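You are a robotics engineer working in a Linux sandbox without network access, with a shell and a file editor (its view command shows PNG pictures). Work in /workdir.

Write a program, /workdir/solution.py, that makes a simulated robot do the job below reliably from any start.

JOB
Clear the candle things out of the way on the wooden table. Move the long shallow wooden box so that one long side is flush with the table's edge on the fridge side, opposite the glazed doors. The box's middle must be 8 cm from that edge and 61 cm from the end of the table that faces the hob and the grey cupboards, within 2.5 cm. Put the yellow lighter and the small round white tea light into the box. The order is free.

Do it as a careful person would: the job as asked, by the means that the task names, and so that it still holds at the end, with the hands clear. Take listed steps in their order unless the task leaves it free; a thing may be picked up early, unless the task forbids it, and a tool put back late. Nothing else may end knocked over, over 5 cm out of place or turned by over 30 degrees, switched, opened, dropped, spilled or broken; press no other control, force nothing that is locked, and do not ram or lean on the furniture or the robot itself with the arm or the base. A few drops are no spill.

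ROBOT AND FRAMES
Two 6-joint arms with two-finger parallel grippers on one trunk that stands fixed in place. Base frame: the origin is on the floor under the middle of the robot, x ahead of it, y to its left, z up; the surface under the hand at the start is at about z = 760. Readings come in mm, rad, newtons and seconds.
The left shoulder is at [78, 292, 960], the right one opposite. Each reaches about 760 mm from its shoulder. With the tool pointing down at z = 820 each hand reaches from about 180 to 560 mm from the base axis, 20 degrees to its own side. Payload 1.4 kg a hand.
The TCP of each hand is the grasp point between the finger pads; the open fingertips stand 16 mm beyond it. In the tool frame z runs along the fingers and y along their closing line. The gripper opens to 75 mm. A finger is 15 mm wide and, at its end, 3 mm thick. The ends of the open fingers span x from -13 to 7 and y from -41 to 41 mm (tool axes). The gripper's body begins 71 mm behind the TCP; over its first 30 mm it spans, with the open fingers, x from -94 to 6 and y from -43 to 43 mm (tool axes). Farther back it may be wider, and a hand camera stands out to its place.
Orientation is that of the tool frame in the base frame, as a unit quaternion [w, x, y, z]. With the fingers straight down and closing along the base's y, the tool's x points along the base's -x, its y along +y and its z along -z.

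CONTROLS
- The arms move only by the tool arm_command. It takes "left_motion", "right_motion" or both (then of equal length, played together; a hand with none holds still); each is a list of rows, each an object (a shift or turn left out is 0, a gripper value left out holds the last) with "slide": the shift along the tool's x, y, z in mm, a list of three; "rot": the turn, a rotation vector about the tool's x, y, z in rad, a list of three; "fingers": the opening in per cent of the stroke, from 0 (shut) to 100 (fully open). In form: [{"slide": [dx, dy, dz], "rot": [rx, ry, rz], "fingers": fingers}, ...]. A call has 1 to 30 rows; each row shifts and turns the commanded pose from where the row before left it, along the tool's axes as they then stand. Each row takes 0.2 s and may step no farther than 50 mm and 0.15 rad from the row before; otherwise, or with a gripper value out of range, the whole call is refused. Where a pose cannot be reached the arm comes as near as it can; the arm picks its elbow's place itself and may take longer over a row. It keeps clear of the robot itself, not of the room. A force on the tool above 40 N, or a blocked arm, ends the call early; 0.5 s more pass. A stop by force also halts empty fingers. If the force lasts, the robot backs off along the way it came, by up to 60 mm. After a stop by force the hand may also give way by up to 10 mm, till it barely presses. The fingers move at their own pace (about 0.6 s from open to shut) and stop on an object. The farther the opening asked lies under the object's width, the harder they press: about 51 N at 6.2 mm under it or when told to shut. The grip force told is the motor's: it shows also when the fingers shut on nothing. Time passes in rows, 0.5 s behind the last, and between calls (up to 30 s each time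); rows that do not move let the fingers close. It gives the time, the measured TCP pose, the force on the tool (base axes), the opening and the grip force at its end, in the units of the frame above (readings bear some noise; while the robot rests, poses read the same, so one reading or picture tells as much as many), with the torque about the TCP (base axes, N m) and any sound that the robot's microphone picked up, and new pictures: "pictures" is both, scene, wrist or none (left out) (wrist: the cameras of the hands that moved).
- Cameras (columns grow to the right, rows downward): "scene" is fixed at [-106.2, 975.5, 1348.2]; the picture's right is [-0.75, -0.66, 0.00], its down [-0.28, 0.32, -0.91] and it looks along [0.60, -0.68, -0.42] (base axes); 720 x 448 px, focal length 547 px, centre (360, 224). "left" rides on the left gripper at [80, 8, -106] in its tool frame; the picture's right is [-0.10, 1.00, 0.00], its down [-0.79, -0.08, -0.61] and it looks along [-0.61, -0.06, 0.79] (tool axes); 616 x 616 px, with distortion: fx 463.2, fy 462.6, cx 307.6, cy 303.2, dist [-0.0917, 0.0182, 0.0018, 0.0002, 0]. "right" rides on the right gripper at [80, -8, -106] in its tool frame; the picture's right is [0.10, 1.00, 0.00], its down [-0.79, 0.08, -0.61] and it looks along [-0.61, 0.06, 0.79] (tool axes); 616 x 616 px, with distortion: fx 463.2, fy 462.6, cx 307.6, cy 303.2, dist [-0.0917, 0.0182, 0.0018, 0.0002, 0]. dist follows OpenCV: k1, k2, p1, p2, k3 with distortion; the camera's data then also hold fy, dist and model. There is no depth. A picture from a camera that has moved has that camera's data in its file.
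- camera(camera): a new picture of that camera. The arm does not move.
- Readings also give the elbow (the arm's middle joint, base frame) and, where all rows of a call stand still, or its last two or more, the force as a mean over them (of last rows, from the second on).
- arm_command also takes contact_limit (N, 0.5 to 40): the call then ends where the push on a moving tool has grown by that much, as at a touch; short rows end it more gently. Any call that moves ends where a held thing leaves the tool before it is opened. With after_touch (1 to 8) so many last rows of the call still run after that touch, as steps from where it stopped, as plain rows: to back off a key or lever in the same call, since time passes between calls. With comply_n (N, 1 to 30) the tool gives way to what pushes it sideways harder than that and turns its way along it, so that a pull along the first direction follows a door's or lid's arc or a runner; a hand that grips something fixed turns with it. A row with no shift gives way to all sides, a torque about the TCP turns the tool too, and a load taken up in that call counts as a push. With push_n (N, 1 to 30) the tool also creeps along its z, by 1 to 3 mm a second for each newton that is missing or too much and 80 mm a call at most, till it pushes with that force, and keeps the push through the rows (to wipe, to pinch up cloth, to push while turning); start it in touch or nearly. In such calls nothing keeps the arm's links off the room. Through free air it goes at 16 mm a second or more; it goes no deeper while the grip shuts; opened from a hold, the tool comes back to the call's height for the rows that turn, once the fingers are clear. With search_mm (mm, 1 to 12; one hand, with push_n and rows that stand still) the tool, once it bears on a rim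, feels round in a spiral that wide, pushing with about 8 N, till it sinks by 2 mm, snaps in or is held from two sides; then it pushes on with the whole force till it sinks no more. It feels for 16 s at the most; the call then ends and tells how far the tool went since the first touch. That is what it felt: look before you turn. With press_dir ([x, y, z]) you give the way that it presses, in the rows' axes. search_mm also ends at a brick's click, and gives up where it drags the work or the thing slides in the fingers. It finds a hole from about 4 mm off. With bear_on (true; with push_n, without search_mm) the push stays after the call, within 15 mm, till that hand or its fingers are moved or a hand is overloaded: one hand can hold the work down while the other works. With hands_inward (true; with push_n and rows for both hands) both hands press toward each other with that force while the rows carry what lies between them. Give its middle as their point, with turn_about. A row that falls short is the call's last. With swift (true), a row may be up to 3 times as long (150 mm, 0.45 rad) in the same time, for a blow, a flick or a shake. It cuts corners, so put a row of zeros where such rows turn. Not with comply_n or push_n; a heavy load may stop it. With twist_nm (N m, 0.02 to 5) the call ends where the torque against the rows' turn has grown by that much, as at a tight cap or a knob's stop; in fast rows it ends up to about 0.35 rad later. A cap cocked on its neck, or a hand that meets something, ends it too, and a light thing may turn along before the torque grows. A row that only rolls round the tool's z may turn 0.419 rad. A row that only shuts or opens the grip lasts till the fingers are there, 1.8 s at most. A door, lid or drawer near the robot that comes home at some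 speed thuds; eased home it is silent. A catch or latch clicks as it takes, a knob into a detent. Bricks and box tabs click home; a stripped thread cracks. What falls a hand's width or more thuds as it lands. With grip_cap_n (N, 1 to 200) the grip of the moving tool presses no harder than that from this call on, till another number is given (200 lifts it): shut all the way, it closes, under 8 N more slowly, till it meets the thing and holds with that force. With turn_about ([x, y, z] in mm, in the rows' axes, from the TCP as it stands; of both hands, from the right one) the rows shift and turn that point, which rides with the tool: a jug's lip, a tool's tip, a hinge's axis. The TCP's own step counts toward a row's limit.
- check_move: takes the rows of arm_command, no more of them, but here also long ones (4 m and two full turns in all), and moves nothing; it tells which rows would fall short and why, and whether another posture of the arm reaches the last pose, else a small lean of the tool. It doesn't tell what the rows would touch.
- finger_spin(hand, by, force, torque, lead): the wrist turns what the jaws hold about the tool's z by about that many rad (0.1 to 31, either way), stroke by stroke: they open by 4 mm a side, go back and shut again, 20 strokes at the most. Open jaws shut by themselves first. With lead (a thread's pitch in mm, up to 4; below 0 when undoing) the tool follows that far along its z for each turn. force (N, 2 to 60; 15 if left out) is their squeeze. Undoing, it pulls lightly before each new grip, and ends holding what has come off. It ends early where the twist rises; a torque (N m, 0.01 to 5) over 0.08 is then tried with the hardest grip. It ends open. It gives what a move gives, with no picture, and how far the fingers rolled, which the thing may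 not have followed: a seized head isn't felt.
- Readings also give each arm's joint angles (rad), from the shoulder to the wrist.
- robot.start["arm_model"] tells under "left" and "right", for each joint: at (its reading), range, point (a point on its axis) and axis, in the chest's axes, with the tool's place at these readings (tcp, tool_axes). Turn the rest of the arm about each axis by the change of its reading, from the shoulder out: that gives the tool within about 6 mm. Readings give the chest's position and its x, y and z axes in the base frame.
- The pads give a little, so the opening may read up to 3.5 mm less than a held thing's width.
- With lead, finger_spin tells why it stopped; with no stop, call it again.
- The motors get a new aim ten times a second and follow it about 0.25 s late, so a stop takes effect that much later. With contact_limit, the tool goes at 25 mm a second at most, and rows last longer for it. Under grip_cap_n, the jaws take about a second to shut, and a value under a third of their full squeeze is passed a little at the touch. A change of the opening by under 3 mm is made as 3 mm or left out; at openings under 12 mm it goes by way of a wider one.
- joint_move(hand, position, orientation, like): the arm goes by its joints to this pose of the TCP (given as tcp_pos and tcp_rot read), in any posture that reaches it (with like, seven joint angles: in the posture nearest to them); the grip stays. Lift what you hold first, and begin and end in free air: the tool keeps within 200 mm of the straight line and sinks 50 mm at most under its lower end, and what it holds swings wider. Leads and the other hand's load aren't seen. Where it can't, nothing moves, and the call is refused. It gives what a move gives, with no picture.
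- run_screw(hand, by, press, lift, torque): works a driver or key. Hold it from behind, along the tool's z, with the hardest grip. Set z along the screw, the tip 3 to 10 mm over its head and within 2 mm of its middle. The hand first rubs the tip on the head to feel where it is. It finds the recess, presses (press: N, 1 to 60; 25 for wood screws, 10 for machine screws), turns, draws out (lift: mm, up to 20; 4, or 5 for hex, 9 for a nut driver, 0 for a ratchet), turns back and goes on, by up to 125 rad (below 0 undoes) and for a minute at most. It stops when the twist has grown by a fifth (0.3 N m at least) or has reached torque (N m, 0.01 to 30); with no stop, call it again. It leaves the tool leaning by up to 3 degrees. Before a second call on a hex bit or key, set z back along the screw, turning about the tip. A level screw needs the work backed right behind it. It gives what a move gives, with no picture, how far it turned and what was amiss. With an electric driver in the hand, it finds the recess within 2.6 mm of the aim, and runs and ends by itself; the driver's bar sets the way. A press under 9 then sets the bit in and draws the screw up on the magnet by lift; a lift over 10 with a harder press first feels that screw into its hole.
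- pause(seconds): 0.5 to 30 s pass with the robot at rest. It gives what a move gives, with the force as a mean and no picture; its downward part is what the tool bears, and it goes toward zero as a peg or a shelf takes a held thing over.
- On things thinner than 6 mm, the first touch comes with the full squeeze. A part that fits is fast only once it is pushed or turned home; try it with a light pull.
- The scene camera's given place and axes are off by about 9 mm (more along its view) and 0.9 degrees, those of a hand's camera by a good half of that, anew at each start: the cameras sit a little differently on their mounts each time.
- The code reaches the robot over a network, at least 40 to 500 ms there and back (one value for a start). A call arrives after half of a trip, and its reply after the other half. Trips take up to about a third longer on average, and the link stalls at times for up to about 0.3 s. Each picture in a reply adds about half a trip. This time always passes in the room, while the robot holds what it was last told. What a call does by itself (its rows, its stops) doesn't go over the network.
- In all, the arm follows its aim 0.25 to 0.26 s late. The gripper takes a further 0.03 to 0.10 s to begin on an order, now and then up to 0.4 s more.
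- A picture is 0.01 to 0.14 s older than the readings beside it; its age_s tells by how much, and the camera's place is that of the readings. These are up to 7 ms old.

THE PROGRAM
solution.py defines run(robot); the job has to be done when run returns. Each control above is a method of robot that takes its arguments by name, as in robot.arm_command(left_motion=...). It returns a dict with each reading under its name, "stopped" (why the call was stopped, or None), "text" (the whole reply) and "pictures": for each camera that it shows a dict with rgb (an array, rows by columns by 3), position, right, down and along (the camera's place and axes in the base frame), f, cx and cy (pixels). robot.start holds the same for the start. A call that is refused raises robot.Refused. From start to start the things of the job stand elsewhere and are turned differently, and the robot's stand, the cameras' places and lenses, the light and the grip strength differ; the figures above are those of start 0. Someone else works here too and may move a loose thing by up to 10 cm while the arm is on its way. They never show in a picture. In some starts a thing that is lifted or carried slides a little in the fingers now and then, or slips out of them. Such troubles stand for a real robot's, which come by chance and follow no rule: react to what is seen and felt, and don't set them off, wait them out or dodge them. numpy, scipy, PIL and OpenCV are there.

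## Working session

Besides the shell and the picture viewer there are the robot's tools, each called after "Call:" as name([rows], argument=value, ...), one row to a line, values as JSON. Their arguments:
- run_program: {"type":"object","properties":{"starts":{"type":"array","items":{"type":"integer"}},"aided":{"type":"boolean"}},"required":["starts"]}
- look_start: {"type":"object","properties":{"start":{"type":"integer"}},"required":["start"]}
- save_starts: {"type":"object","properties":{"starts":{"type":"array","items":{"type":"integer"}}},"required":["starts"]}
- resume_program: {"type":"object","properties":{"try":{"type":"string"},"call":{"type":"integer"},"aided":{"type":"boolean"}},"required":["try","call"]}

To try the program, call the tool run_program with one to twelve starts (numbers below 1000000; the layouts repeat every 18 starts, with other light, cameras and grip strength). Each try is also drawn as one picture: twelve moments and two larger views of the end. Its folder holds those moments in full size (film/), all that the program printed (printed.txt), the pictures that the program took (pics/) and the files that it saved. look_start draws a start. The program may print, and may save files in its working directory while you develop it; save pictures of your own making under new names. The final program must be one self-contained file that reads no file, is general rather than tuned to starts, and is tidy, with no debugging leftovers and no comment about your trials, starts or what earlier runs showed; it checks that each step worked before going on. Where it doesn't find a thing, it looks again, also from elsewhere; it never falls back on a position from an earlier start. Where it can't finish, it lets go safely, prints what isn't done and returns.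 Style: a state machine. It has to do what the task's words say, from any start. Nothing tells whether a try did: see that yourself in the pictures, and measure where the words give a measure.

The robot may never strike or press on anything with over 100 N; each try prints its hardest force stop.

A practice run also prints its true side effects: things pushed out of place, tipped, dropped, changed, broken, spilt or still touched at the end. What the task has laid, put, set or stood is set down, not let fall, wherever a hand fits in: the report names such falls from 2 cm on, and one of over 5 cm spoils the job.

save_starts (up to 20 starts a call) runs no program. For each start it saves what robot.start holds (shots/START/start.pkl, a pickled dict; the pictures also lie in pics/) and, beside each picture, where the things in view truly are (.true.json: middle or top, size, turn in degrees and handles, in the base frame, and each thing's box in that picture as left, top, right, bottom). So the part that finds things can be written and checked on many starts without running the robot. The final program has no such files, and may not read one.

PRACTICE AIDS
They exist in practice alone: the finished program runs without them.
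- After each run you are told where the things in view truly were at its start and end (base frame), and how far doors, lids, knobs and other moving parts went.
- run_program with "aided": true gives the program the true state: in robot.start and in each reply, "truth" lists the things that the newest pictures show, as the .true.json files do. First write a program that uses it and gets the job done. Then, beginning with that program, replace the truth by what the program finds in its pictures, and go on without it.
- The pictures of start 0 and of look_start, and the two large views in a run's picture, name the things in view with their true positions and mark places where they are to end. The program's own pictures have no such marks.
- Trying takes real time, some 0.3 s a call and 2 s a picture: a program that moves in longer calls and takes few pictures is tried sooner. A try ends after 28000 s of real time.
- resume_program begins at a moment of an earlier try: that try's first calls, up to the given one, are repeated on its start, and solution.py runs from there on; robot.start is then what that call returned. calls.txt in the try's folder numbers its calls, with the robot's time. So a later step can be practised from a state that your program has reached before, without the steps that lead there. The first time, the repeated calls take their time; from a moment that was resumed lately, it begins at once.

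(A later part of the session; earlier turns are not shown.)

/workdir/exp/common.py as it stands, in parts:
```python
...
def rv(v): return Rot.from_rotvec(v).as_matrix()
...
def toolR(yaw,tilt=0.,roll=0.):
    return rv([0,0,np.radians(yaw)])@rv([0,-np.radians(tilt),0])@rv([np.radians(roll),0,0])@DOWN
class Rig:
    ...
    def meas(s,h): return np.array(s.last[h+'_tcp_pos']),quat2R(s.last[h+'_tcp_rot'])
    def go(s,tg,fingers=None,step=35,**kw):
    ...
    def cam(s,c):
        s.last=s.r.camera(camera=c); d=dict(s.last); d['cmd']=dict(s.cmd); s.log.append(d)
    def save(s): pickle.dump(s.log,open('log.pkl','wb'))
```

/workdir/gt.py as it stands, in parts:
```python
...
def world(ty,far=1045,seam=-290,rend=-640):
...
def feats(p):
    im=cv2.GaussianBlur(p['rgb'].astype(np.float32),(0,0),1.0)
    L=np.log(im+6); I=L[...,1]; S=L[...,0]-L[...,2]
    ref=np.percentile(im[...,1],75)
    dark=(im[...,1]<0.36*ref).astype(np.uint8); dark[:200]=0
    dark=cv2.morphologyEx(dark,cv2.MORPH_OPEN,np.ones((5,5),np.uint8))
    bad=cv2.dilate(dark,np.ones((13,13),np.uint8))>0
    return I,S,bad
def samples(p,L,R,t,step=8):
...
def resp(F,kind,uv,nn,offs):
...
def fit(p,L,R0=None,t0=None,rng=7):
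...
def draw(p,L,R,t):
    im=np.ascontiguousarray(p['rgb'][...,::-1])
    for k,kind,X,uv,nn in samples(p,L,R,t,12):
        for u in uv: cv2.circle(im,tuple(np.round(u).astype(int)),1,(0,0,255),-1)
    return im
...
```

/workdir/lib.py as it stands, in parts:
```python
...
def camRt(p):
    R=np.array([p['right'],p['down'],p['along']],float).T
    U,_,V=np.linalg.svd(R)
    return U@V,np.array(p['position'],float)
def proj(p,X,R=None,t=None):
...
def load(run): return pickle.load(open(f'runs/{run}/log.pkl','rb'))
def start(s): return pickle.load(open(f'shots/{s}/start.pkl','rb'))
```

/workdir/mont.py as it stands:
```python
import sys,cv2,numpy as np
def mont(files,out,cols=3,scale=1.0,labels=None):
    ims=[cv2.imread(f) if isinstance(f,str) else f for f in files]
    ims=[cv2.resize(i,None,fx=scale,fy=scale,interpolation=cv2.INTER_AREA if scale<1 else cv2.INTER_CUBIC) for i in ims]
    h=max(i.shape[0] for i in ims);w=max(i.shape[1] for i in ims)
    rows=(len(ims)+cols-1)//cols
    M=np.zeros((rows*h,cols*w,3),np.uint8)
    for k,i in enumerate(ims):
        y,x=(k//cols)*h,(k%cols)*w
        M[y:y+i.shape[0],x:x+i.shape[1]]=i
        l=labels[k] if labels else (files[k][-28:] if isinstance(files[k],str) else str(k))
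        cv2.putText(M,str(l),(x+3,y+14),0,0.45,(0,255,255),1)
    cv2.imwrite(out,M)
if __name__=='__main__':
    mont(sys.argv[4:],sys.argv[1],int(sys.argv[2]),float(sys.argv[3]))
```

```bash
cd /workdir; cat > gt2.py <<'E'
from gt import *; from kin import *; import sys
from mont import mont
np.set_printoptions(precision=2,suppress=True,linewidth=200)
def W(ty,w):
    L=world(ty,far=1050+w[0],seam=-290+w[1])
    for a in L['near'][:2]: a[0]=250+w[2]
    for a in L['end'][:2]: a[1]=ty+330+w[3]
    return L
def model(K,d,h,x):
    q=np.array(d[h+'_joint angles'])[K.use]; p=d['pictures'][h]; Rr,tr=camRt(p)
    p0,R0,P,A=K.fk(q,True)
    dq=x[:6].copy()
    if len(x)>12:
        # gravity moment arms
        coms=[(P[1]+P[2])/2,(P[2]+P[3])/2,(P[3]+p0)/2]; ms=[1.2,1.0,1.2]; first=[1,2,5]
        tau=np.array([sum(m*9.81e-3*A[j]@np.cross(c-P[j],[0,0,-1]) for c,m,f in zip(coms,ms,first) if f>=j) for j in range(6)])
        dq[1:4]+=x[12:15]*tau[1:4]
    p1,R1=K.fk(q+dq)
    Rc=R0.T@Rr; tc=R0.T@(tr-p0)
    return R1@rv(x[6:9])@Rc,p1+R1@(tc+x[9:12]),p1-p0,R1@R0.T
def getobs(p,F,L,R,t,w):
    obs=[];offs=np.arange(-w,w+.01,.25)
    for k,kind,X,uv,nn in samples(p,L,R,t,8):
        r=resp(F,kind,uv,nn,offs); j=r.argmax(1); ok=(r.max(1)>.08)&(j>0)&(j<len(offs)-1)
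        if ok.sum()>5: obs.append((k,X[ok],(uv+nn*offs[j][:,None])[ok],nn[ok]))
    return obs
DIR={'far':(0,0),'seam':(1,1),'near':(2,0),'end':(3,1)}
def study(run,ty,nx=12,freew=True,w0=np.zeros(4),show=False):
    log=load(run); K={h:Kin(log[0]['arm_model'][h]) for h in('left','right')}
    V=[(h,d,feats(d['pictures'][h])) for h in K for d in log if h in d.get('pictures',{})]
    x={h:np.zeros(nx) for h in K}; w=w0.copy()
    sig=np.array([.03]*6+[.006]*3+[3]*3+[.01]*3)[:nx]
    for h in K:
        fits=[(d,fit(d['pictures'][h],W(ty,w))) for hh,d,F in V if hh==h]; fits=[(d,o) for d,o in fits if o]
        def f(y):
            r=[]
            for d,o in fits:
                R,t=model(K[h],d,h,y)[:2]; r+=[Rot.from_matrix(R@o[0].T).as_rotvec()/.01,(t-o[1])/6]
            return np.r_[np.concatenate(r),y/sig]
        x[h]=least_squares(f,x[h],loss='cauchy',x_scale=sig).x
    for win in (14,8,5,4):
        L=W(ty,w); O=[getobs(d['pictures'][h],F,L,*model(K[h],d,h,x[h])[:2],win) for h,d,F in V]
        def f(y,split=False):
            xs={'left':y[:nx],'right':y[nx:2*nx]}; dw=y[2*nx:]; r=[]
            for (h,d,F),obs in zip(V,O):
                R,t=model(K[h],d,h,xs[h])[:2]; rr={}
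                for k,X,U,N in obs:
                    if k in DIR: X=X.copy(); X[:,DIR[k][1]]+=dw[DIR[k][0]]
                    rr[k]=((proj(d['pictures'][h],X,R,t)-U)*N).sum(1)
                r.append(rr)
            if split: return r
            return np.concatenate([v/np.sqrt(len(v)/5) for rr in r for v in rr.values()]+[y[:nx]/sig,y[nx:2*nx]/sig,dw/(30 if freew else .01)])
        s=least_squares(f,np.r_[x['left'],x['right'],np.zeros(4)],loss='soft_l1',f_scale=.5,x_scale=np.r_[sig,sig,[3]*4],max_nfev=12)
        x={'left':s.x[:nx],'right':s.x[nx:2*nx]}; w=w+s.x[2*nx:]
    print('world',w)
    for h in K: print(h,'dq deg',np.degrees(x[h][:6]),'mount',np.degrees(x[h][6:9]),x[h][9:12],'sag deg/Nm',np.degrees(x[h][12:]))
    rs=f(s.x,True); print('rms',np.sqrt(np.mean([np.median(v)**2 for rr in rs for v in rr.values()])))
    if show:
      for (h,d,F),rr in zip(V,rs):
        o=model(K[h],d,h,x[h]); print(h,o[2].round(1),np.degrees(Rot.from_matrix(o[3]).as_rotvec()).round(1),' '.join(f'{k}:{np.median(v):.1f}' for k,v in rr.items()))
    return V,K,x,w
if __name__=='__main__':
    study('003_start0',330,12)
    study('003_start0',330,15,show=True)
E
time python3 gt2.py
```

```text
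world [-16.75   0.04  -5.07   7.51]
left dq deg [-0.35  0.49  0.02  0.25  0.7  -1.77] mount [ 0.13 -0.13  0.01] [-2.18  2.98  2.24] sag deg/Nm []
right dq deg [ 1.42  0.46 -0.8  -0.14  2.7   0.44] mount [-0.32  0.03 -0.02] [ 5.68  1.75 -3.22] sag deg/Nm []
rms 1.1002804266093995
world [-15.24   0.04  -5.01   8.61]
left dq deg [-0.23  1.49  0.3   0.63  0.64 -1.56] mount [-0.05 -0.63  0.  ] [0.72 2.65 2.77] sag deg/Nm [-0.03 -0.28  0.04]
right dq deg [ 1.19 -0.79 -0.21 -0.45  2.51  0.22] mount [-0.17  0.48 -0.03] [ 2.96  2.74 -2.6 ] sag deg/Nm [0.07 0.04 0.07]
rms 1.0529270578365457
left [ 2.8  3.1 -2.3] [ 1.1  0.8 -1.3] near:0.4 far:0.3 seam:2.3 mat0:-0.4 mat2:1.3
left [ 1.4  4.2 -1.7] [ 0.6  1.3 -1.3] end:-1.4 far:1.0 seam:0.4 mat2:0.7
left [ 1.4  4.  -0.6] [ 0.7  1.4 -1.2] near:0.1 end:-0.5 far:-0.6 seam:-0.3 mat2:-0.2
left [ 0.   4.4 -1.5] [ 0.2  1.4 -1.3] near:0.9 end:2.4 far:-0.4
left [ 3.3  2.8 -1.6] [ 1.2  0.8 -1.3] near:-0.6 seam:1.4 mat0:0.3 mat2:2.1
left [ 4.1  1.7 -1.5] [ 1.5  0.4 -1.2] near:0.4 mat0:0.1 mat3:-3.2
left [ 3.7  3.6 -3.5] [ 1.5  1.  -0.8] far:-0.6 seam:-0.0 mat0:0.3 mat2:0.7 mat3:-0.1
left [ 1.5  4.2 -3.7] [ 0.8  1.  -1.3] far:0.1 seam:-3.0 mat2:-1.5
left [ 2.  4. -4.] [ 1.   0.7 -1.3] seam:1.2 mat2:1.5
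left [-0.3  4.6 -4.5] [ 0.7  1.  -1.3] far:-1.4
left [ 2.7  2.7 -3.2] [ 1.2  0.6 -1.3] near:1.5 seam:2.4
left [ 2.2  3.7 -3.4] [ 1.1  0.7 -1.3] near:-0.7 seam:-0.8 mat0:-0.3 mat2:-0.7 mat3:-0.9
left [ 2.4  4.4 -5.3] [ 1.5  0.4 -0.9] far:3.0 seam:-1.3 mat2:-0.3 mat3:-1.6
left [ 1.4  4.2 -1.7] [ 0.6  1.3 -1.3] end:-0.3 far:0.6 seam:-1.0 mat2:-0.5
left [ 1.4  4.2 -1.7] [ 0.6  1.3 -1.3] end:-0.5 far:-0.3 seam:-0.9 mat2:-0.5
left [ 1.4  4.2 -1.7] [ 0.6  1.3 -1.3] near:4.6 end:-0.1 seam:-0.8 mat2:-0.3
right [1.6 0.6 0.9] [-1.6 -2.1  0.9] near:0.4 far:-0.4 seam:0.0 mat0:-0.2 mat2:-0.2 mat3:-0.1
right [ 2.1 -1.1  2. ] [-1.9 -1.9  0.7] near:-1.1 far:0.3 seam:0.8 mat0:0.3 mat2:0.7 mat3:-0.7
right [ 2.3 -2.   2.5] [-1.5 -2.2  0.4] near:1.1 end:1.2 far:-0.6 seam:0.2 mat0:-1.0 mat2:0.3 mat3:0.5
right [ 2.4 -0.6  2.3] [-1.3 -2.3  0.7] near:0.6 end:0.2 seam:0.8 mat0:-1.0 mat2:0.5 mat3:0.1
right [ 0.4 -1.1  3.6] [-1.6 -1.7 -0.2] end:0.6 far:0.6 seam:0.5 mat0:-0.1 mat2:0.6 mat3:-0.2
right [2.  0.9 1.8] [-2.1 -1.5  0.9] end:-1.6 far:-1.4 seam:0.7 mat0:-0.7 mat2:1.2 mat3:-1.2
right [2.  1.5 2.4] [-2.1 -1.3  0.2] end:1.0 far:0.8 seam:-1.0 mat0:0.4 mat2:-0.5 mat3:-0.2
right [1.9 2.2 2.1] [-2.  -1.1  0. ] end:0.0 far:-0.2 seam:-0.5 mat0:-0.9 mat2:0.0 mat3:-0.5
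right [2.1 1.5 1.1] [-2.  -1.7  0.9] seam:-2.2 mat0:-0.7 mat2:-2.2 mat3:1.3
right [ 2.1 -1.2  2. ] [-1.9 -1.9  0.8] near:-0.2 end:0.7 far:-0.0 seam:-0.2 mat0:-0.2 mat2:-0.5 mat3:0.8
right [ 2.2 -1.8  1.6] [-2.3 -1.5  1. ] near:-2.4 far:0.1 seam:0.8 mat0:0.6 mat2:0.8 mat3:-0.8
right [ 2.9 -0.9  1.6] [-2.3 -1.4  0.9] mat0:1.8 mat2:0.0 mat3:-0.5
right [ 3.5 -0.5  2.9] [-2.2 -1.6  1. ] near:0.1 seam:-0.3 mat0:-0.2 mat2:0.0
right [ 2.1 -1.2  1.9] [-1.9 -1.9  0.8] near:-0.2 end:0.7 far:0.2 seam:-0.5 mat0:-0.2 mat2:-0.3 mat3:0.8
real	0m32.541s
user	0m41.617s
sys	0m1.637s
```

```bash
cd /workdir; python3 -c "
from gt2 import *
V,K,x,w=study('003_start0',330,15)
ims=[]
for k in (2,3,4,5,17,18):
    h,d,F=V[k]; R,t=model(K[h],d,h,x[h])[:2]; ims.append(draw(d['pictures'][h],W(330,w),R,t))
mont(ims,'pics/m1.png',3,1)
"
```

```text
world [-15.24   0.04  -5.01   8.61]
left dq deg [-0.23  1.49  0.3   0.63  0.64 -1.56] mount [-0.05 -0.63  0.  ] [0.72 2.65 2.77] sag deg/Nm [-0.03 -0.28  0.04]
right dq deg [ 1.19 -0.79 -0.21 -0.45  2.51  0.22] mount [-0.17  0.48 -0.03] [ 2.96  2.74 -2.6 ] sag deg/Nm [0.07 0.04 0.07]
rms 1.0529270578365457
```

View /workdir/pics/m1.png

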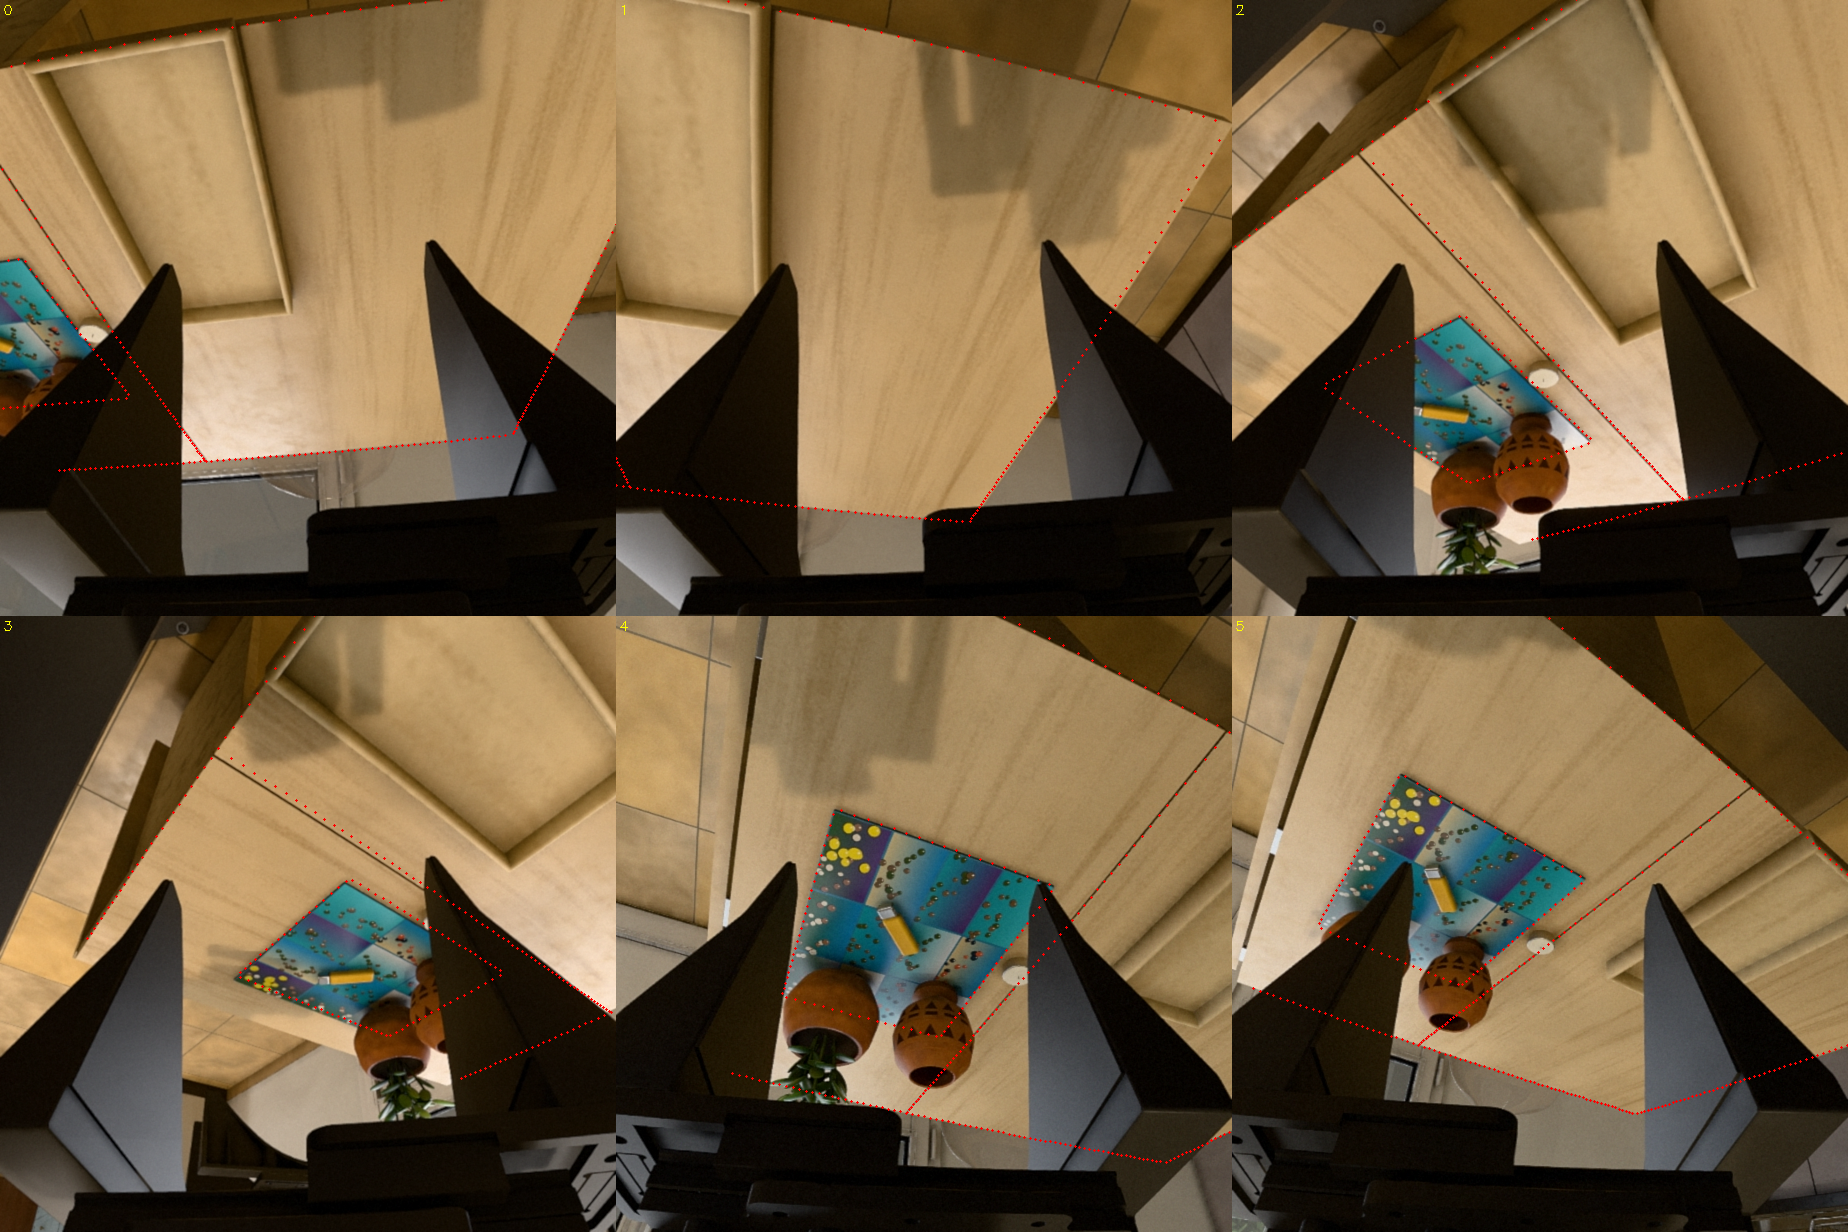

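```bash
cd /workdir; cat > exp/e2.py <<'E'
def thing(g,n):
    for d in g.log[::-1]:
        tr=d.get('truth') or []
        if isinstance(tr,dict): tr=tr.get('things',[])
        for t in tr:
            if t['name']==n: return t
def run(robot):
    g=Rig(robot)
    print(robot.start['truth'])
    b=thing(g,'seed box'); ty=thing(g,'drop-leaf table')['top'][1]
    bx,by,_=b['centre']
    g.go({'left':([300,by+200,950],toolR(0)),'right':([280,-230,1040],toolR(40,5))},fingers=0)
    for (x,y,yaw,tilt,lim) in [(330,by+200,0,0,4),(500,by+200,0,0,6),(650,by+200,0,30,6)]:
        g.go({'left':([x,y,810],toolR(yaw,tilt))})
        g.go({'left':([x,y,755],toolR(yaw,tilt))},step=5,contact_limit=lim,pictures='wrist')
        print(g.last['text'])
        g.cmd['left']=(g.meas('left')[0],g.cmd['left'][1])
        g.go({'left':g.cmd['left']})
        g.go({'left':(g.cmd['left'][0]+[0,0,40],g.cmd['left'][1])})
    g.go({'left':([bx,by+76,860],toolR(0))},fingers=60,pictures='wrist')
    g.go({'left':([bx,by+76,785],toolR(0))},step=15,pictures='wrist')
    g.go({'left':g.cmd['left']},fingers=0,pictures='both')
    print(g.last['text'],thing(g,'seed box'))
    g.go({'left':([bx,by+76,800],toolR(0))},step=8,pictures='both')
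    print(g.last['text'],thing(g,'seed box'))
    g.go({'left':([bx+20,by+136,800],toolR(0))},step=20,pictures='scene');print(thing(g,'seed box'))
    g.go({'left':([411,ty-100,800],toolR(-90))},step=20,pictures='scene');print(thing(g,'seed box'))
    g.go({'left':([411,ty-280,800],toolR(-90))},step=20,pictures='both');print(thing(g,'seed box'))
    g.go({'left':([411,ty-280,780],toolR(-90))},step=4,contact_limit=5,pictures='both');print(thing(g,'seed box'))
    g.cmd['left']=(g.meas('left')[0],g.cmd['left'][1])
    g.go({'left':g.cmd['left']},fingers=50,pictures='both');print(thing(g,'seed box'))
    g.go({'left':(g.cmd['left'][0]+[0,0,60],g.cmd['left'][1])})
    g.go({'left':([260,200,1040],toolR(-40,5))},fingers=0,pictures='both')
    g.cam('right')
    g.save()
E
cat exp/common.py exp/e2.py > solution.py
```

```text
(no output)
```

Call:
run_program(starts=[1], aided=true)

```text
start 1: the program ran to its end; ended at 51 s after 25 calls; force stops 0; side effects: none; picture: runs/004_start1/film.png
truly, at the start (base frame, mm): seed box middle [438.0, 183.0, 775.0], turned 0.0 degrees; drop-leaf table top [650.0, 330.0, 760.0], turned 0.0 degrees; lighter middle [564.0, -135.0, 769.0], turned 42.0 degrees; tea light middle [566.0, 49.0, 767.0], turned 177.0 degrees; glass table mat middle [600.0, -123.0, 762.0], turned 0.0 degrees; carved coconut bowl middle [662.0, -52.0, 823.0], turned 0.0 degrees
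truly, at the end (base frame, mm): seed box middle [337.0, 55.0, 775.0], turned -92.0 degrees; drop-leaf table top [650.0, 330.0, 760.0], turned 0.0 degrees; lighter middle [564.0, -135.0, 769.0], turned 42.0 degrees; tea light middle [566.0, 49.0, 767.0], turned 177.0 degrees; glass table mat middle [600.0, -123.0, 762.0], turned 0.0 degrees
md [458. 319. 800.] err [ 0.4  1.2 -7.1] [ 1.9 -0.7  0.2] F [-6.6, -0.4, -4.4] gap 6.8 None
18 t34.4 right cmd [ 280. -230. 1040.] err [ 1.7 -1.1 -0.3] [-0.3  0.  -0.5] F [-0.6, 0.3, -1.1] gap 0.0 None
{'name': 'seed box', 'centre': [454.0, 244.0, 777.0], 'size': [320.0, 160.0, 30.0], 'yaw': -1.0, 'tilt': 1, 'foot_top_z': [760.0, 794.0]}
19 t38.4 left cmd [411. 230. 800.] err [ 0.7 -6.1 -7.3] [-0.9 -0.1  2.9] F [4.3, -1.1, -2.0] gap 7.0 None
19 t38.4 right cmd [ 280. -230. 1040.] err [ 1.7 -1.1 -0.3] [-0.3  0.  -0.5] F [0.0, 0.2, 0.7] gap 0.0 None
{'name': 'seed box', 'centre': [335.0, 224.0, 776.0], 'size': [320.0, 160.0, 30.0], 'yaw': -88.0, 'tilt': 1, 'foot_top_z': [760.0, 792.0]}
20 t41.4 left cmd [411.  50. 800.] err [ 2.1 -1.4 -7. ] [-0.3 -0.  -0.6] F [-1.1, 3.8, -2.5] gap 6.8 None
20 t41.4 right cmd [ 280. -230. 1040.] err [ 1.7 -1.2 -0.3] [-0.3  0.  -0.5] F [-0.4, -0.2, -1.2] gap 0.0 None
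{'name': 'seed box', 'centre': [337.0, 55.0, 775.0], 'size': [320.0, 160.0, 30.0], 'yaw': -92.0, 'tilt': 0, 'foot_top_z': [760.0, 790.0]}
21 t43.6 left cmd [411.  50. 780.] err [ 2.5 -1.1 12.7] [-0.4 -0.1 -0.6] F [-1.1, 1.1, -0.9] gap 6.8 stopped in row 4 (left hand): the force on the tool changed by as much as was asked; the commanded pose now lies on the row's line, as far along as the tool got
21 t43.6 right cmd [ 280. -230. 1040.] err [ 1.7 -1.1 -0.3] [-0.3  0.  -0.5] F [0.3, 0.4, -0.2] gap 0.0 stopped in row 4 (left hand): the force on the tool changed by as much as was asked; the commanded pose now lies on the row's line, as far along as the tool got
{'name': 'seed box', 'centre': [337.0, 55.0, 775.0], 'size': [320.0, 160.0, 30.0], 'yaw': -92.0, 'tilt': 0, 'foot_top_z': [760.0, 790.0]}
22 t45.4 left cmd [413.5  48.9 792.7] err [0.5 1.5 0.1] [ 0.3 -0.6  0.1] F [-1.0, 1.3, 0.9] gap 37.7 None
22 t45.4 right cmd [ 280. -230. 1040.] err [ 1.7 -1.1 -0.3] [-0.3  0.  -0.5] F [-0.5, 0.9, 0.5] gap 0.0 None
{'name': 'seed box', 'centre': [337.0, 55.0, 775.0], 'size': [320.0, 160.0, 30.0], 'yaw': -92.0, 'tilt': 0, 'foot_top_z': [760.0, 790.0]}
23 t47.1 left cmd [413.5  48.9 852.7] err [-1.2  1.3 -8.2] [0.6 0.  0.2] F [1.5, 0.0, -3.0] gap 37.7 None
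23 t47.1 right cmd [ 280. -230. 1040.] err [ 1.7 -1.1 -0.3] [-0.3  0.  -0.5] F [0.5, -0.1, -0.7] gap 0.0 None
24 t49.9 left cmd [ 260.  200. 1040.] err [-3.4 -3.9 -2.7] [ 0.9 -0.7 -0.6] F [0.2, -0.4, -0.5] gap 0.0 None
24 t49.9 right cmd [ 280. -230. 1040.] err [ 1.7 -1.1 -0.3] [-0.3  0.  -0.5] F [0.3, 1.1, -0.4] gap 0.0 None
```

```bash
cd /workdir; grep -v -e ' right cmd' -e '^right' -e '^chest' -e elbow -e 'joint' runs/004_start1/printed.txt | cut -c1-260 | sed -n 2,70p
```

```text
1 t2.1 left cmd [300. 383. 950.] err [-2.2  0.5  2.5] [ 0.5 -0.1  0.3] F [0.5, 0.4, 2.6] gap 0.0 None
2 t4.1 left cmd [330. 383. 810.] err [1.7 1.3 4.6] [ 0.5 -0.5  0. ] F [-2.4, 0.2, 1.6] gap 0.0 None
3 t7.0 left cmd [330. 383. 755.] err [ 0.1  1.5 21. ] [0.5 0.  0.1] F [-2.0, -1.3, 0.1] gap 0.0 stopped in row 10 (left hand): the force on the tool changed by as much as was asked; the commanded pose now lies on the row's line, as far along as the tool got
time_s: 7.0
left_tcp_pos: [330.1, 384.5, 776.0]
left_tcp_rot: [0.0, -0.001, 1.0, 0.004]
left_wrist_force: [-2.0, -1.3, 0.1]
left_torque: [0.03, -0.05, 0.0]
left_finger_gap: 0.0
left_finger_force: 44.6
stopped in row 10 (left hand): the force on the tool changed by as much as was asked; the commanded pose now lies on the row's line, as far along as the tool got
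4 t8.4 left cmd [330.1 384.5 776. ] err [0.1 0.1 0.1] [0.5 0.  0.1] F [1.1, 1.2, -0.8] gap 0.0 None
5 t9.7 left cmd [330.1 384.5 816. ] err [-5.  -1.9 -4. ] [0.2 0.7 0.1] F [-0.5, -0.7, -2.5] gap 0.0 None
6 t11.7 left cmd [500. 383. 810.] err [-1.7  1.6  2.5] [ 0.5 -0.5  0. ] F [-10.2, -1.3, -0.2] gap 0.0 None
7 t14.7 left cmd [500. 383. 755.] err [ 0.8  0.  21.2] [ 0.3 -0.2  0. ] F [-4.6, -0.8, 0.3] gap 0.0 stopped in row 10 (left hand): the force on the tool changed by as much as was asked; the commanded pose now lies on the row's line, as far along as the tool go
time_s: 14.7
left_tcp_pos: [500.8, 383.0, 776.2]
left_tcp_rot: [0.002, 0.0, 1.0, 0.003]
left_wrist_force: [-4.6, -0.8, 0.3]
left_torque: [-0.01, 0.01, -0.04]
left_finger_gap: 0.0
left_finger_force: 45.0
stopped in row 10 (left hand): the force on the tool changed by as much as was asked; the commanded pose now lies on the row's line, as far along as the tool got
8 t16.1 left cmd [500.8 383.  776.2] err [ 0.3 -0.1  1.6] [ 0.2 -0.3  0. ] F [2.9, -0.5, -0.2] gap 0.0 None
9 t17.4 left cmd [500.8 383.  816.2] err [ -4.7  -0.5 -10.2] [0.  1.3 0. ] F [0.2, 1.1, -3.0] gap 0.0 None
10 t19.5 left cmd [650. 383. 810.] err [-2.   3.1  5.7] [ 0.5 -0.1  0.3] F [7.3, 0.3, 1.2] gap 0.0 None
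11 t21.2 left cmd [650. 383. 755.] err [-1.1  3.3 51.4] [ 0.6 -0.3  0.1] F [0.5, 0.6, -1.8] gap 0.0 stopped in row 4 (left hand): the force on the tool changed by as much as was asked; the commanded pose now lies on the row's line, as far along as the tool got
time_s: 21.2
left_tcp_pos: [648.9, 386.3, 806.4]
left_tcp_rot: [0.261, 0.0, 0.965, 0.005]
left_wrist_force: [0.5, 0.6, -1.8]
left_torque: [-0.01, 0.03, 0.0]
left_finger_gap: 0.0
left_finger_force: 44.5
stopped in row 4 (left hand): the force on the tool changed by as much as was asked; the commanded pose now lies on the row's line, as far along as the tool got
12 t22.6 left cmd [648.9 386.3 806.4] err [ 0.  -0.1  0.1] [ 0.6 -0.3  0.1] F [0.5, 0.1, -0.3] gap 0.0 None
13 t23.9 left cmd [648.9 386.3 846.4] err [-1.8  0.8 -7.9] [0.5 0.3 0.4] F [10.6, 2.0, -1.6] gap 0.0 None
14 t26.6 left cmd [438. 259. 860.] err [ 3.  -1.4 -2.3] [ 0.3 -0.9 -0.1] F [7.4, -1.3, -0.9] gap 44.5 None
15 t28.7 left cmd [438. 259. 785.] err [ 5.2 -1.5  5.3] [ 0.3 -1.8  0. ] F [-0.4, 0.0, 1.0] gap 44.5 None
16 t30.5 left cmd [438. 259. 785.] err [ 4.6 -0.1  4.4] [ 1.  -1.7  0.7] F [-1.5, -0.5, 2.1] gap 6.8 None
time_s: 30.5
left_tcp_pos: [442.6, 258.9, 789.4]
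left_tcp_rot: [0.015, -0.006, 1.0, 0.009]
left_wrist_force: [-1.5, -0.5, 2.1]
left_mean force: [-2.21, -0.01, 1.83]
left_torque: [0.28, -0.1, 0.13]
left_finger_gap: 6.8
left_finger_force: 59.1
17 t32.2 left cmd [438. 259. 800.] err [ 2.8  1.7 -8.5] [ 1.6 -1.   0.6] F [-4.2, 0.6, -4.0] gap 6.8 None
time_s: 32.2
left_tcp_pos: [440.8, 260.7, 791.5]
left_tcp_rot: [0.009, -0.005, 1.0, 0.014]
left_wrist_force: [-4.2, 0.6, -4.0]
left_torque: [0.2, -0.11, 0.04]
left_finger_gap: 6.8
left_finger_force: 58.5
18 t34.4 left cmd [458. 319. 800.] err [ 0.4  1.2 -7.1] [ 1.9 -0.7  0.2] F [-6.6, -0.4, -4.4] gap 6.8 None
{'name': 'seed box', 'centre': [454.0, 244.0, 777.0], 'size': [320.0, 160.0, 30.0], 'yaw': -1.0, 'tilt': 1, 'foot_top_z': [760.0, 794.0]}
19 t38.4 left cmd [411. 230. 800.] err [ 0.7 -6.1 -7.3] [-0.9 -0.1  2.9] F [4.3, -1.1, -2.0] gap 7.0 None
{'name': 'seed box', 'centre': [335.0, 224.0, 776.0], 'size': [320.0, 160.0, 30.0], 'yaw': -88.0, 'tilt': 1, 'foot_top_z': [760.0, 792.0]}
20 t41.4 left cmd [411.  50. 800.] err [ 2.1 -1.4 -7. ] [-0.3 -0.  -0.6] F [-1.1, 3.8, -2.5] gap 6.8 None
{'name': 'seed box', 'centre': [337.0, 55.0, 775.0], 'size': [320.0, 160.0, 30.0], 'yaw': -92.0, 'tilt': 0, 'foot_top_z': [760.0, 790.0]}
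21 t43.6 left cmd [411.  50. 780.] err [ 2.5 -1.1 12.7] [-0.4 -0.1 -0.6] F [-1.1, 1.1, -0.9] gap 6.8 stopped in row 4 (left hand): the force on the tool changed by as much as was asked; the commanded pose now lies on the row's line, as far along as the tool go
{'name': 'seed box', 'centre': [337.0, 55.0, 775.0], 'size': [320.0, 160.0, 30.0], 'yaw': -92.0, 'tilt': 0, 'foot_top_z': [760.0, 790.0]}
22 t45.4 left cmd [413.5  48.9 792.7] err [0.5 1.5 0.1] [ 0.3 -0.6  0.1] F [-1.0, 1.3, 0.9] gap 37.7 None
{'name': 'seed box', 'centre': [337.0, 55.0, 775.0], 'size': [320.0, 160.0, 30.0], 'yaw': -92.0, 'tilt': 0, 'foot_top_z': [760.0, 790.0]}
23 t47.1 left cmd [413.5  48.9 852.7] err [-1.2  1.3 -8.2] [0.6 0.  0.2] F [1.5, 0.0, -3.0] gap 37.7 None
24 t49.9 left cmd [ 260.  200. 1040.] err [-3.4 -3.9 -2.7] [ 0.9 -0.7 -0.6] F [0.2, -0.4, -0.5] gap 0.0 None
```

View /workdir/runs/004_start1/film.png

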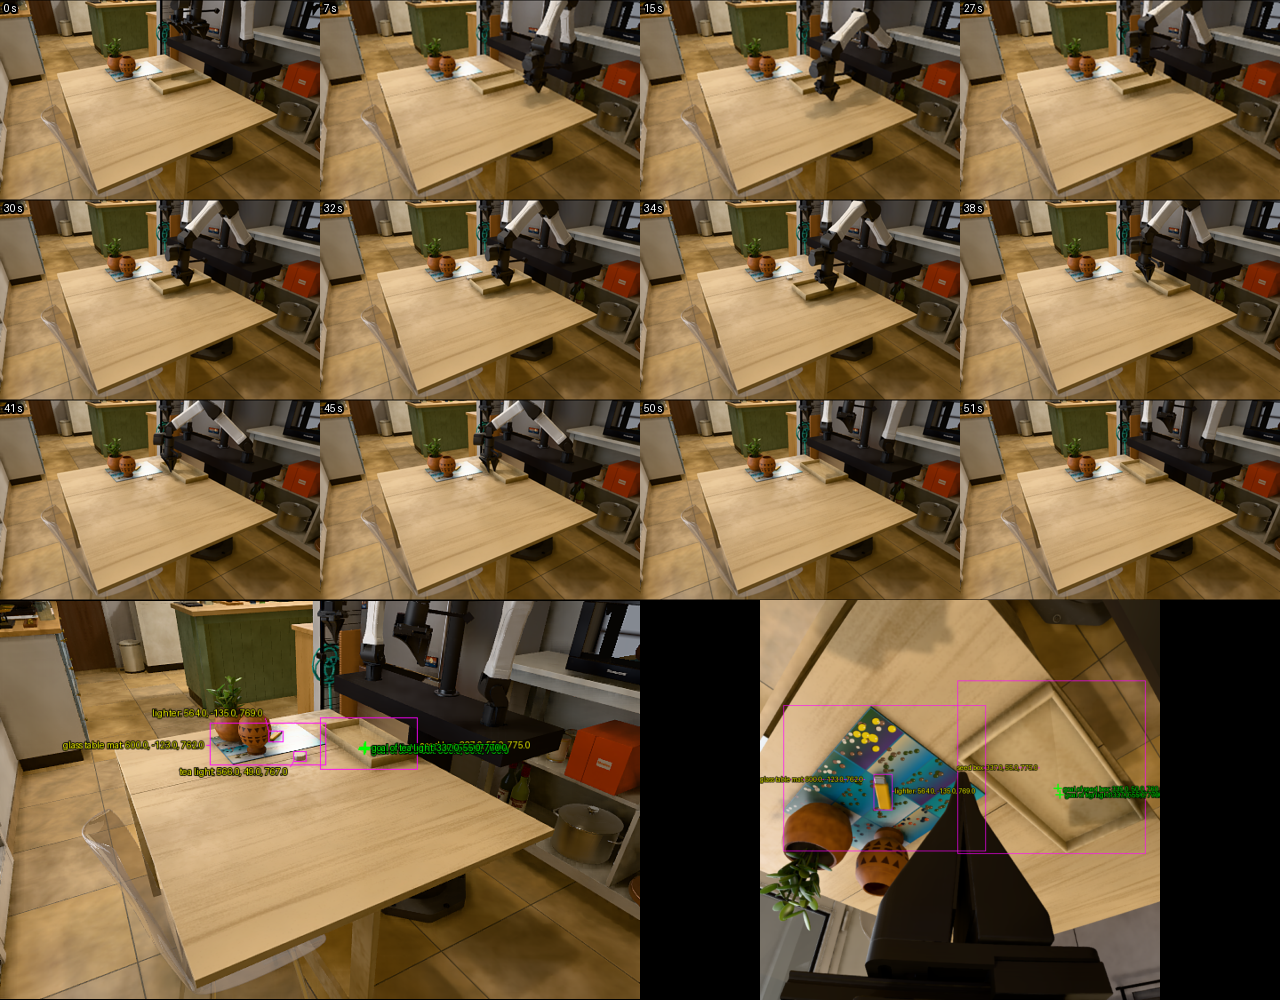

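```bash
cd /workdir; ls runs/004_start1/pics/*.png | xargs -n1 basename | tr '\n' ' '; python3 -c "
from lib import *; from mont import mont
log=load('004_start1')
g=lambda i,h: np.ascontiguousarray(log[i]['pictures'][h]['rgb'][...,::-1])
mont([g(14,'left'),g(15,'left'),g(20,'left'),g(20,'right'),g(24,'left'),g(25,'right')],'pics/m1.png',3,1)
"
```

```text
000_left.png 000_right.png 000_scene.png 003_left.png 008_left.png 013_left.png 017_left.png 019_left.png 020_left.png 020_scene.png 021_left.png 021_scene.png 022_scene.png 023_scene.png 024_left.png 024_scene.png 025_left.png 025_scene.png 026_left.png 026_scene.png 028_left.png 028_scene.png 029_right.png Traceback (most recent call last):
  File "<string>", line 5, in <module>
    mont([g(14,'left'),g(15,'left'),g(20,'left'),g(20,'right'),g(24,'left'),g(25,'right')],'pics/m1.png',3,1)
                                                 ~^^^^^^^^^^^^
  File "<string>", line 4, in <lambda>
    g=lambda i,h: np.ascontiguousarray(log[i]['pictures'][h]['rgb'][...,::-1])
                                       ~~~~~~~~~~~~~~~~~~^^^
KeyError: 'right'
```

View /workdir/pics/m1.png

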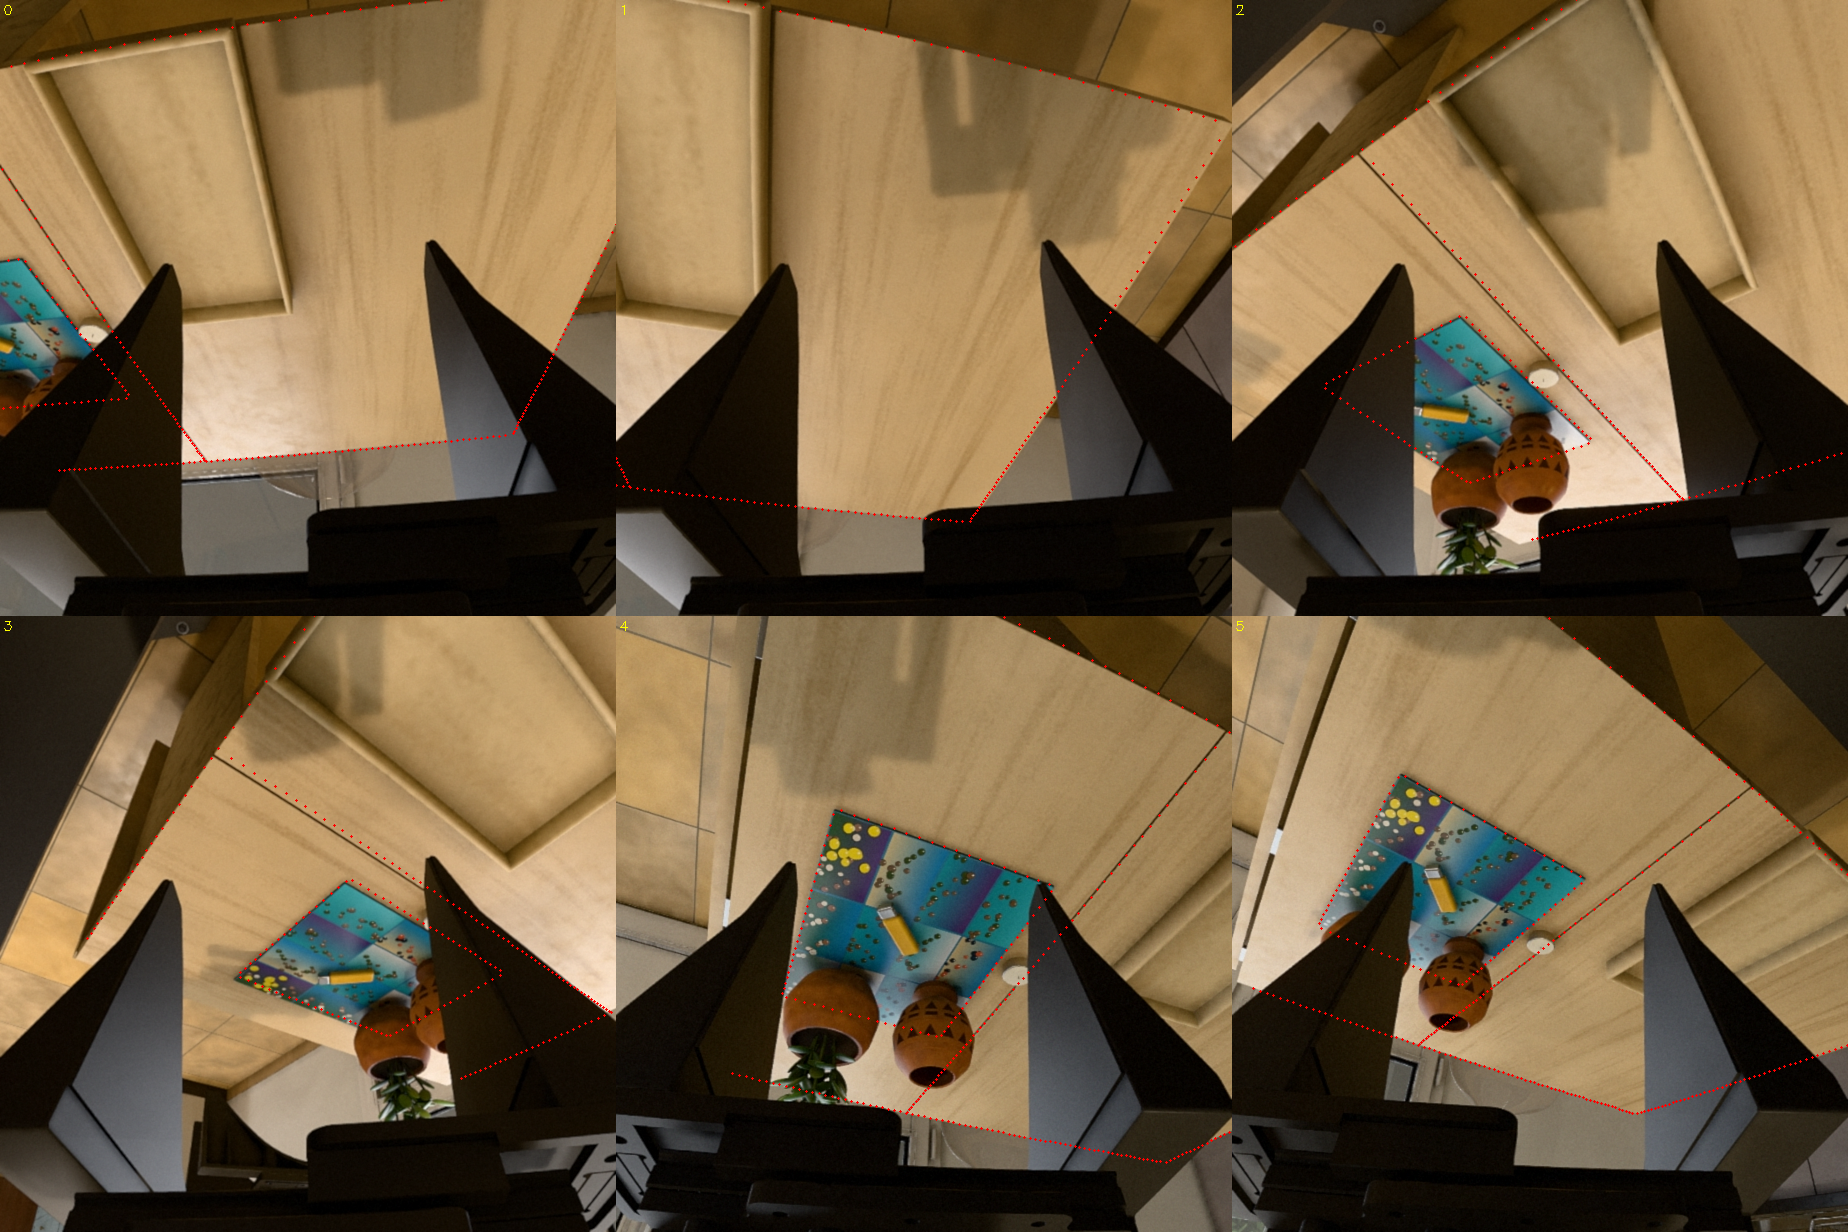

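```bash
cd /workdir; python3 -c "
from lib import *; from kin import *
np.set_printoptions(precision=2,suppress=True,linewidth=150)
d=start(0)
K={h:Kin(d['arm_model'][h]) for h in('left','right')}
for h,x,y,yaw in [('left',220,380,10),('left',240,380,10),('left',260,380,10),('left',220,200,-10),('left',220,100,0),('right',220,-150,15),('right',220,-100,40),('right',220,-50,0)]:
  o=[]
  for tl in (0,5,10,15):
    z=900
    while K[h].ik(np.array([x,y,z+5.]),toolR(yaw,tl))[1]<.2 and z<1300: z+=5
    o.append(z)
  print(h,x,y,yaw,o)
"
cat > exp/e3.py <<'E'
def run(robot):
    g=Rig(robot)
    L=[([230,330,1035],5,4),([240,440,1035],15,4),([230,180,1030],-10,4),([240,300,1085],0,15),([230,330,1035],5,4)]
    Rr=[([230,-170,1030],15,4),([230,-60,1020],5,4),([240,-200,1050],35,8),([240,-150,1075],10,15),([230,-170,1030],15,4)]
    for i,(l,r) in enumerate(zip(L,Rr)):
        g.go({'left':(l[0],toolR(*l[1:])),'right':(r[0],toolR(*r[1:]))},fingers=0,pictures='wrist')
    g.save()
E
cat exp/common.py exp/e3.py > solution.py
```

```text
left 220 380 10 [1030, 1045, 1060, 1075]
left 240 380 10 [1030, 1045, 1065, 1080]
left 260 380 10 [1035, 1050, 1065, 1085]
left 220 200 -10 [1030, 1045, 1060, 1075]
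left 220 100 0 [1030, 1045, 1055, 1070]
right 220 -150 15 [1035, 1050, 1065, 1080]
right 220 -100 40 [1030, 1050, 1070, 1090]
right 220 -50 0 [1025, 1040, 1050, 1060]
```

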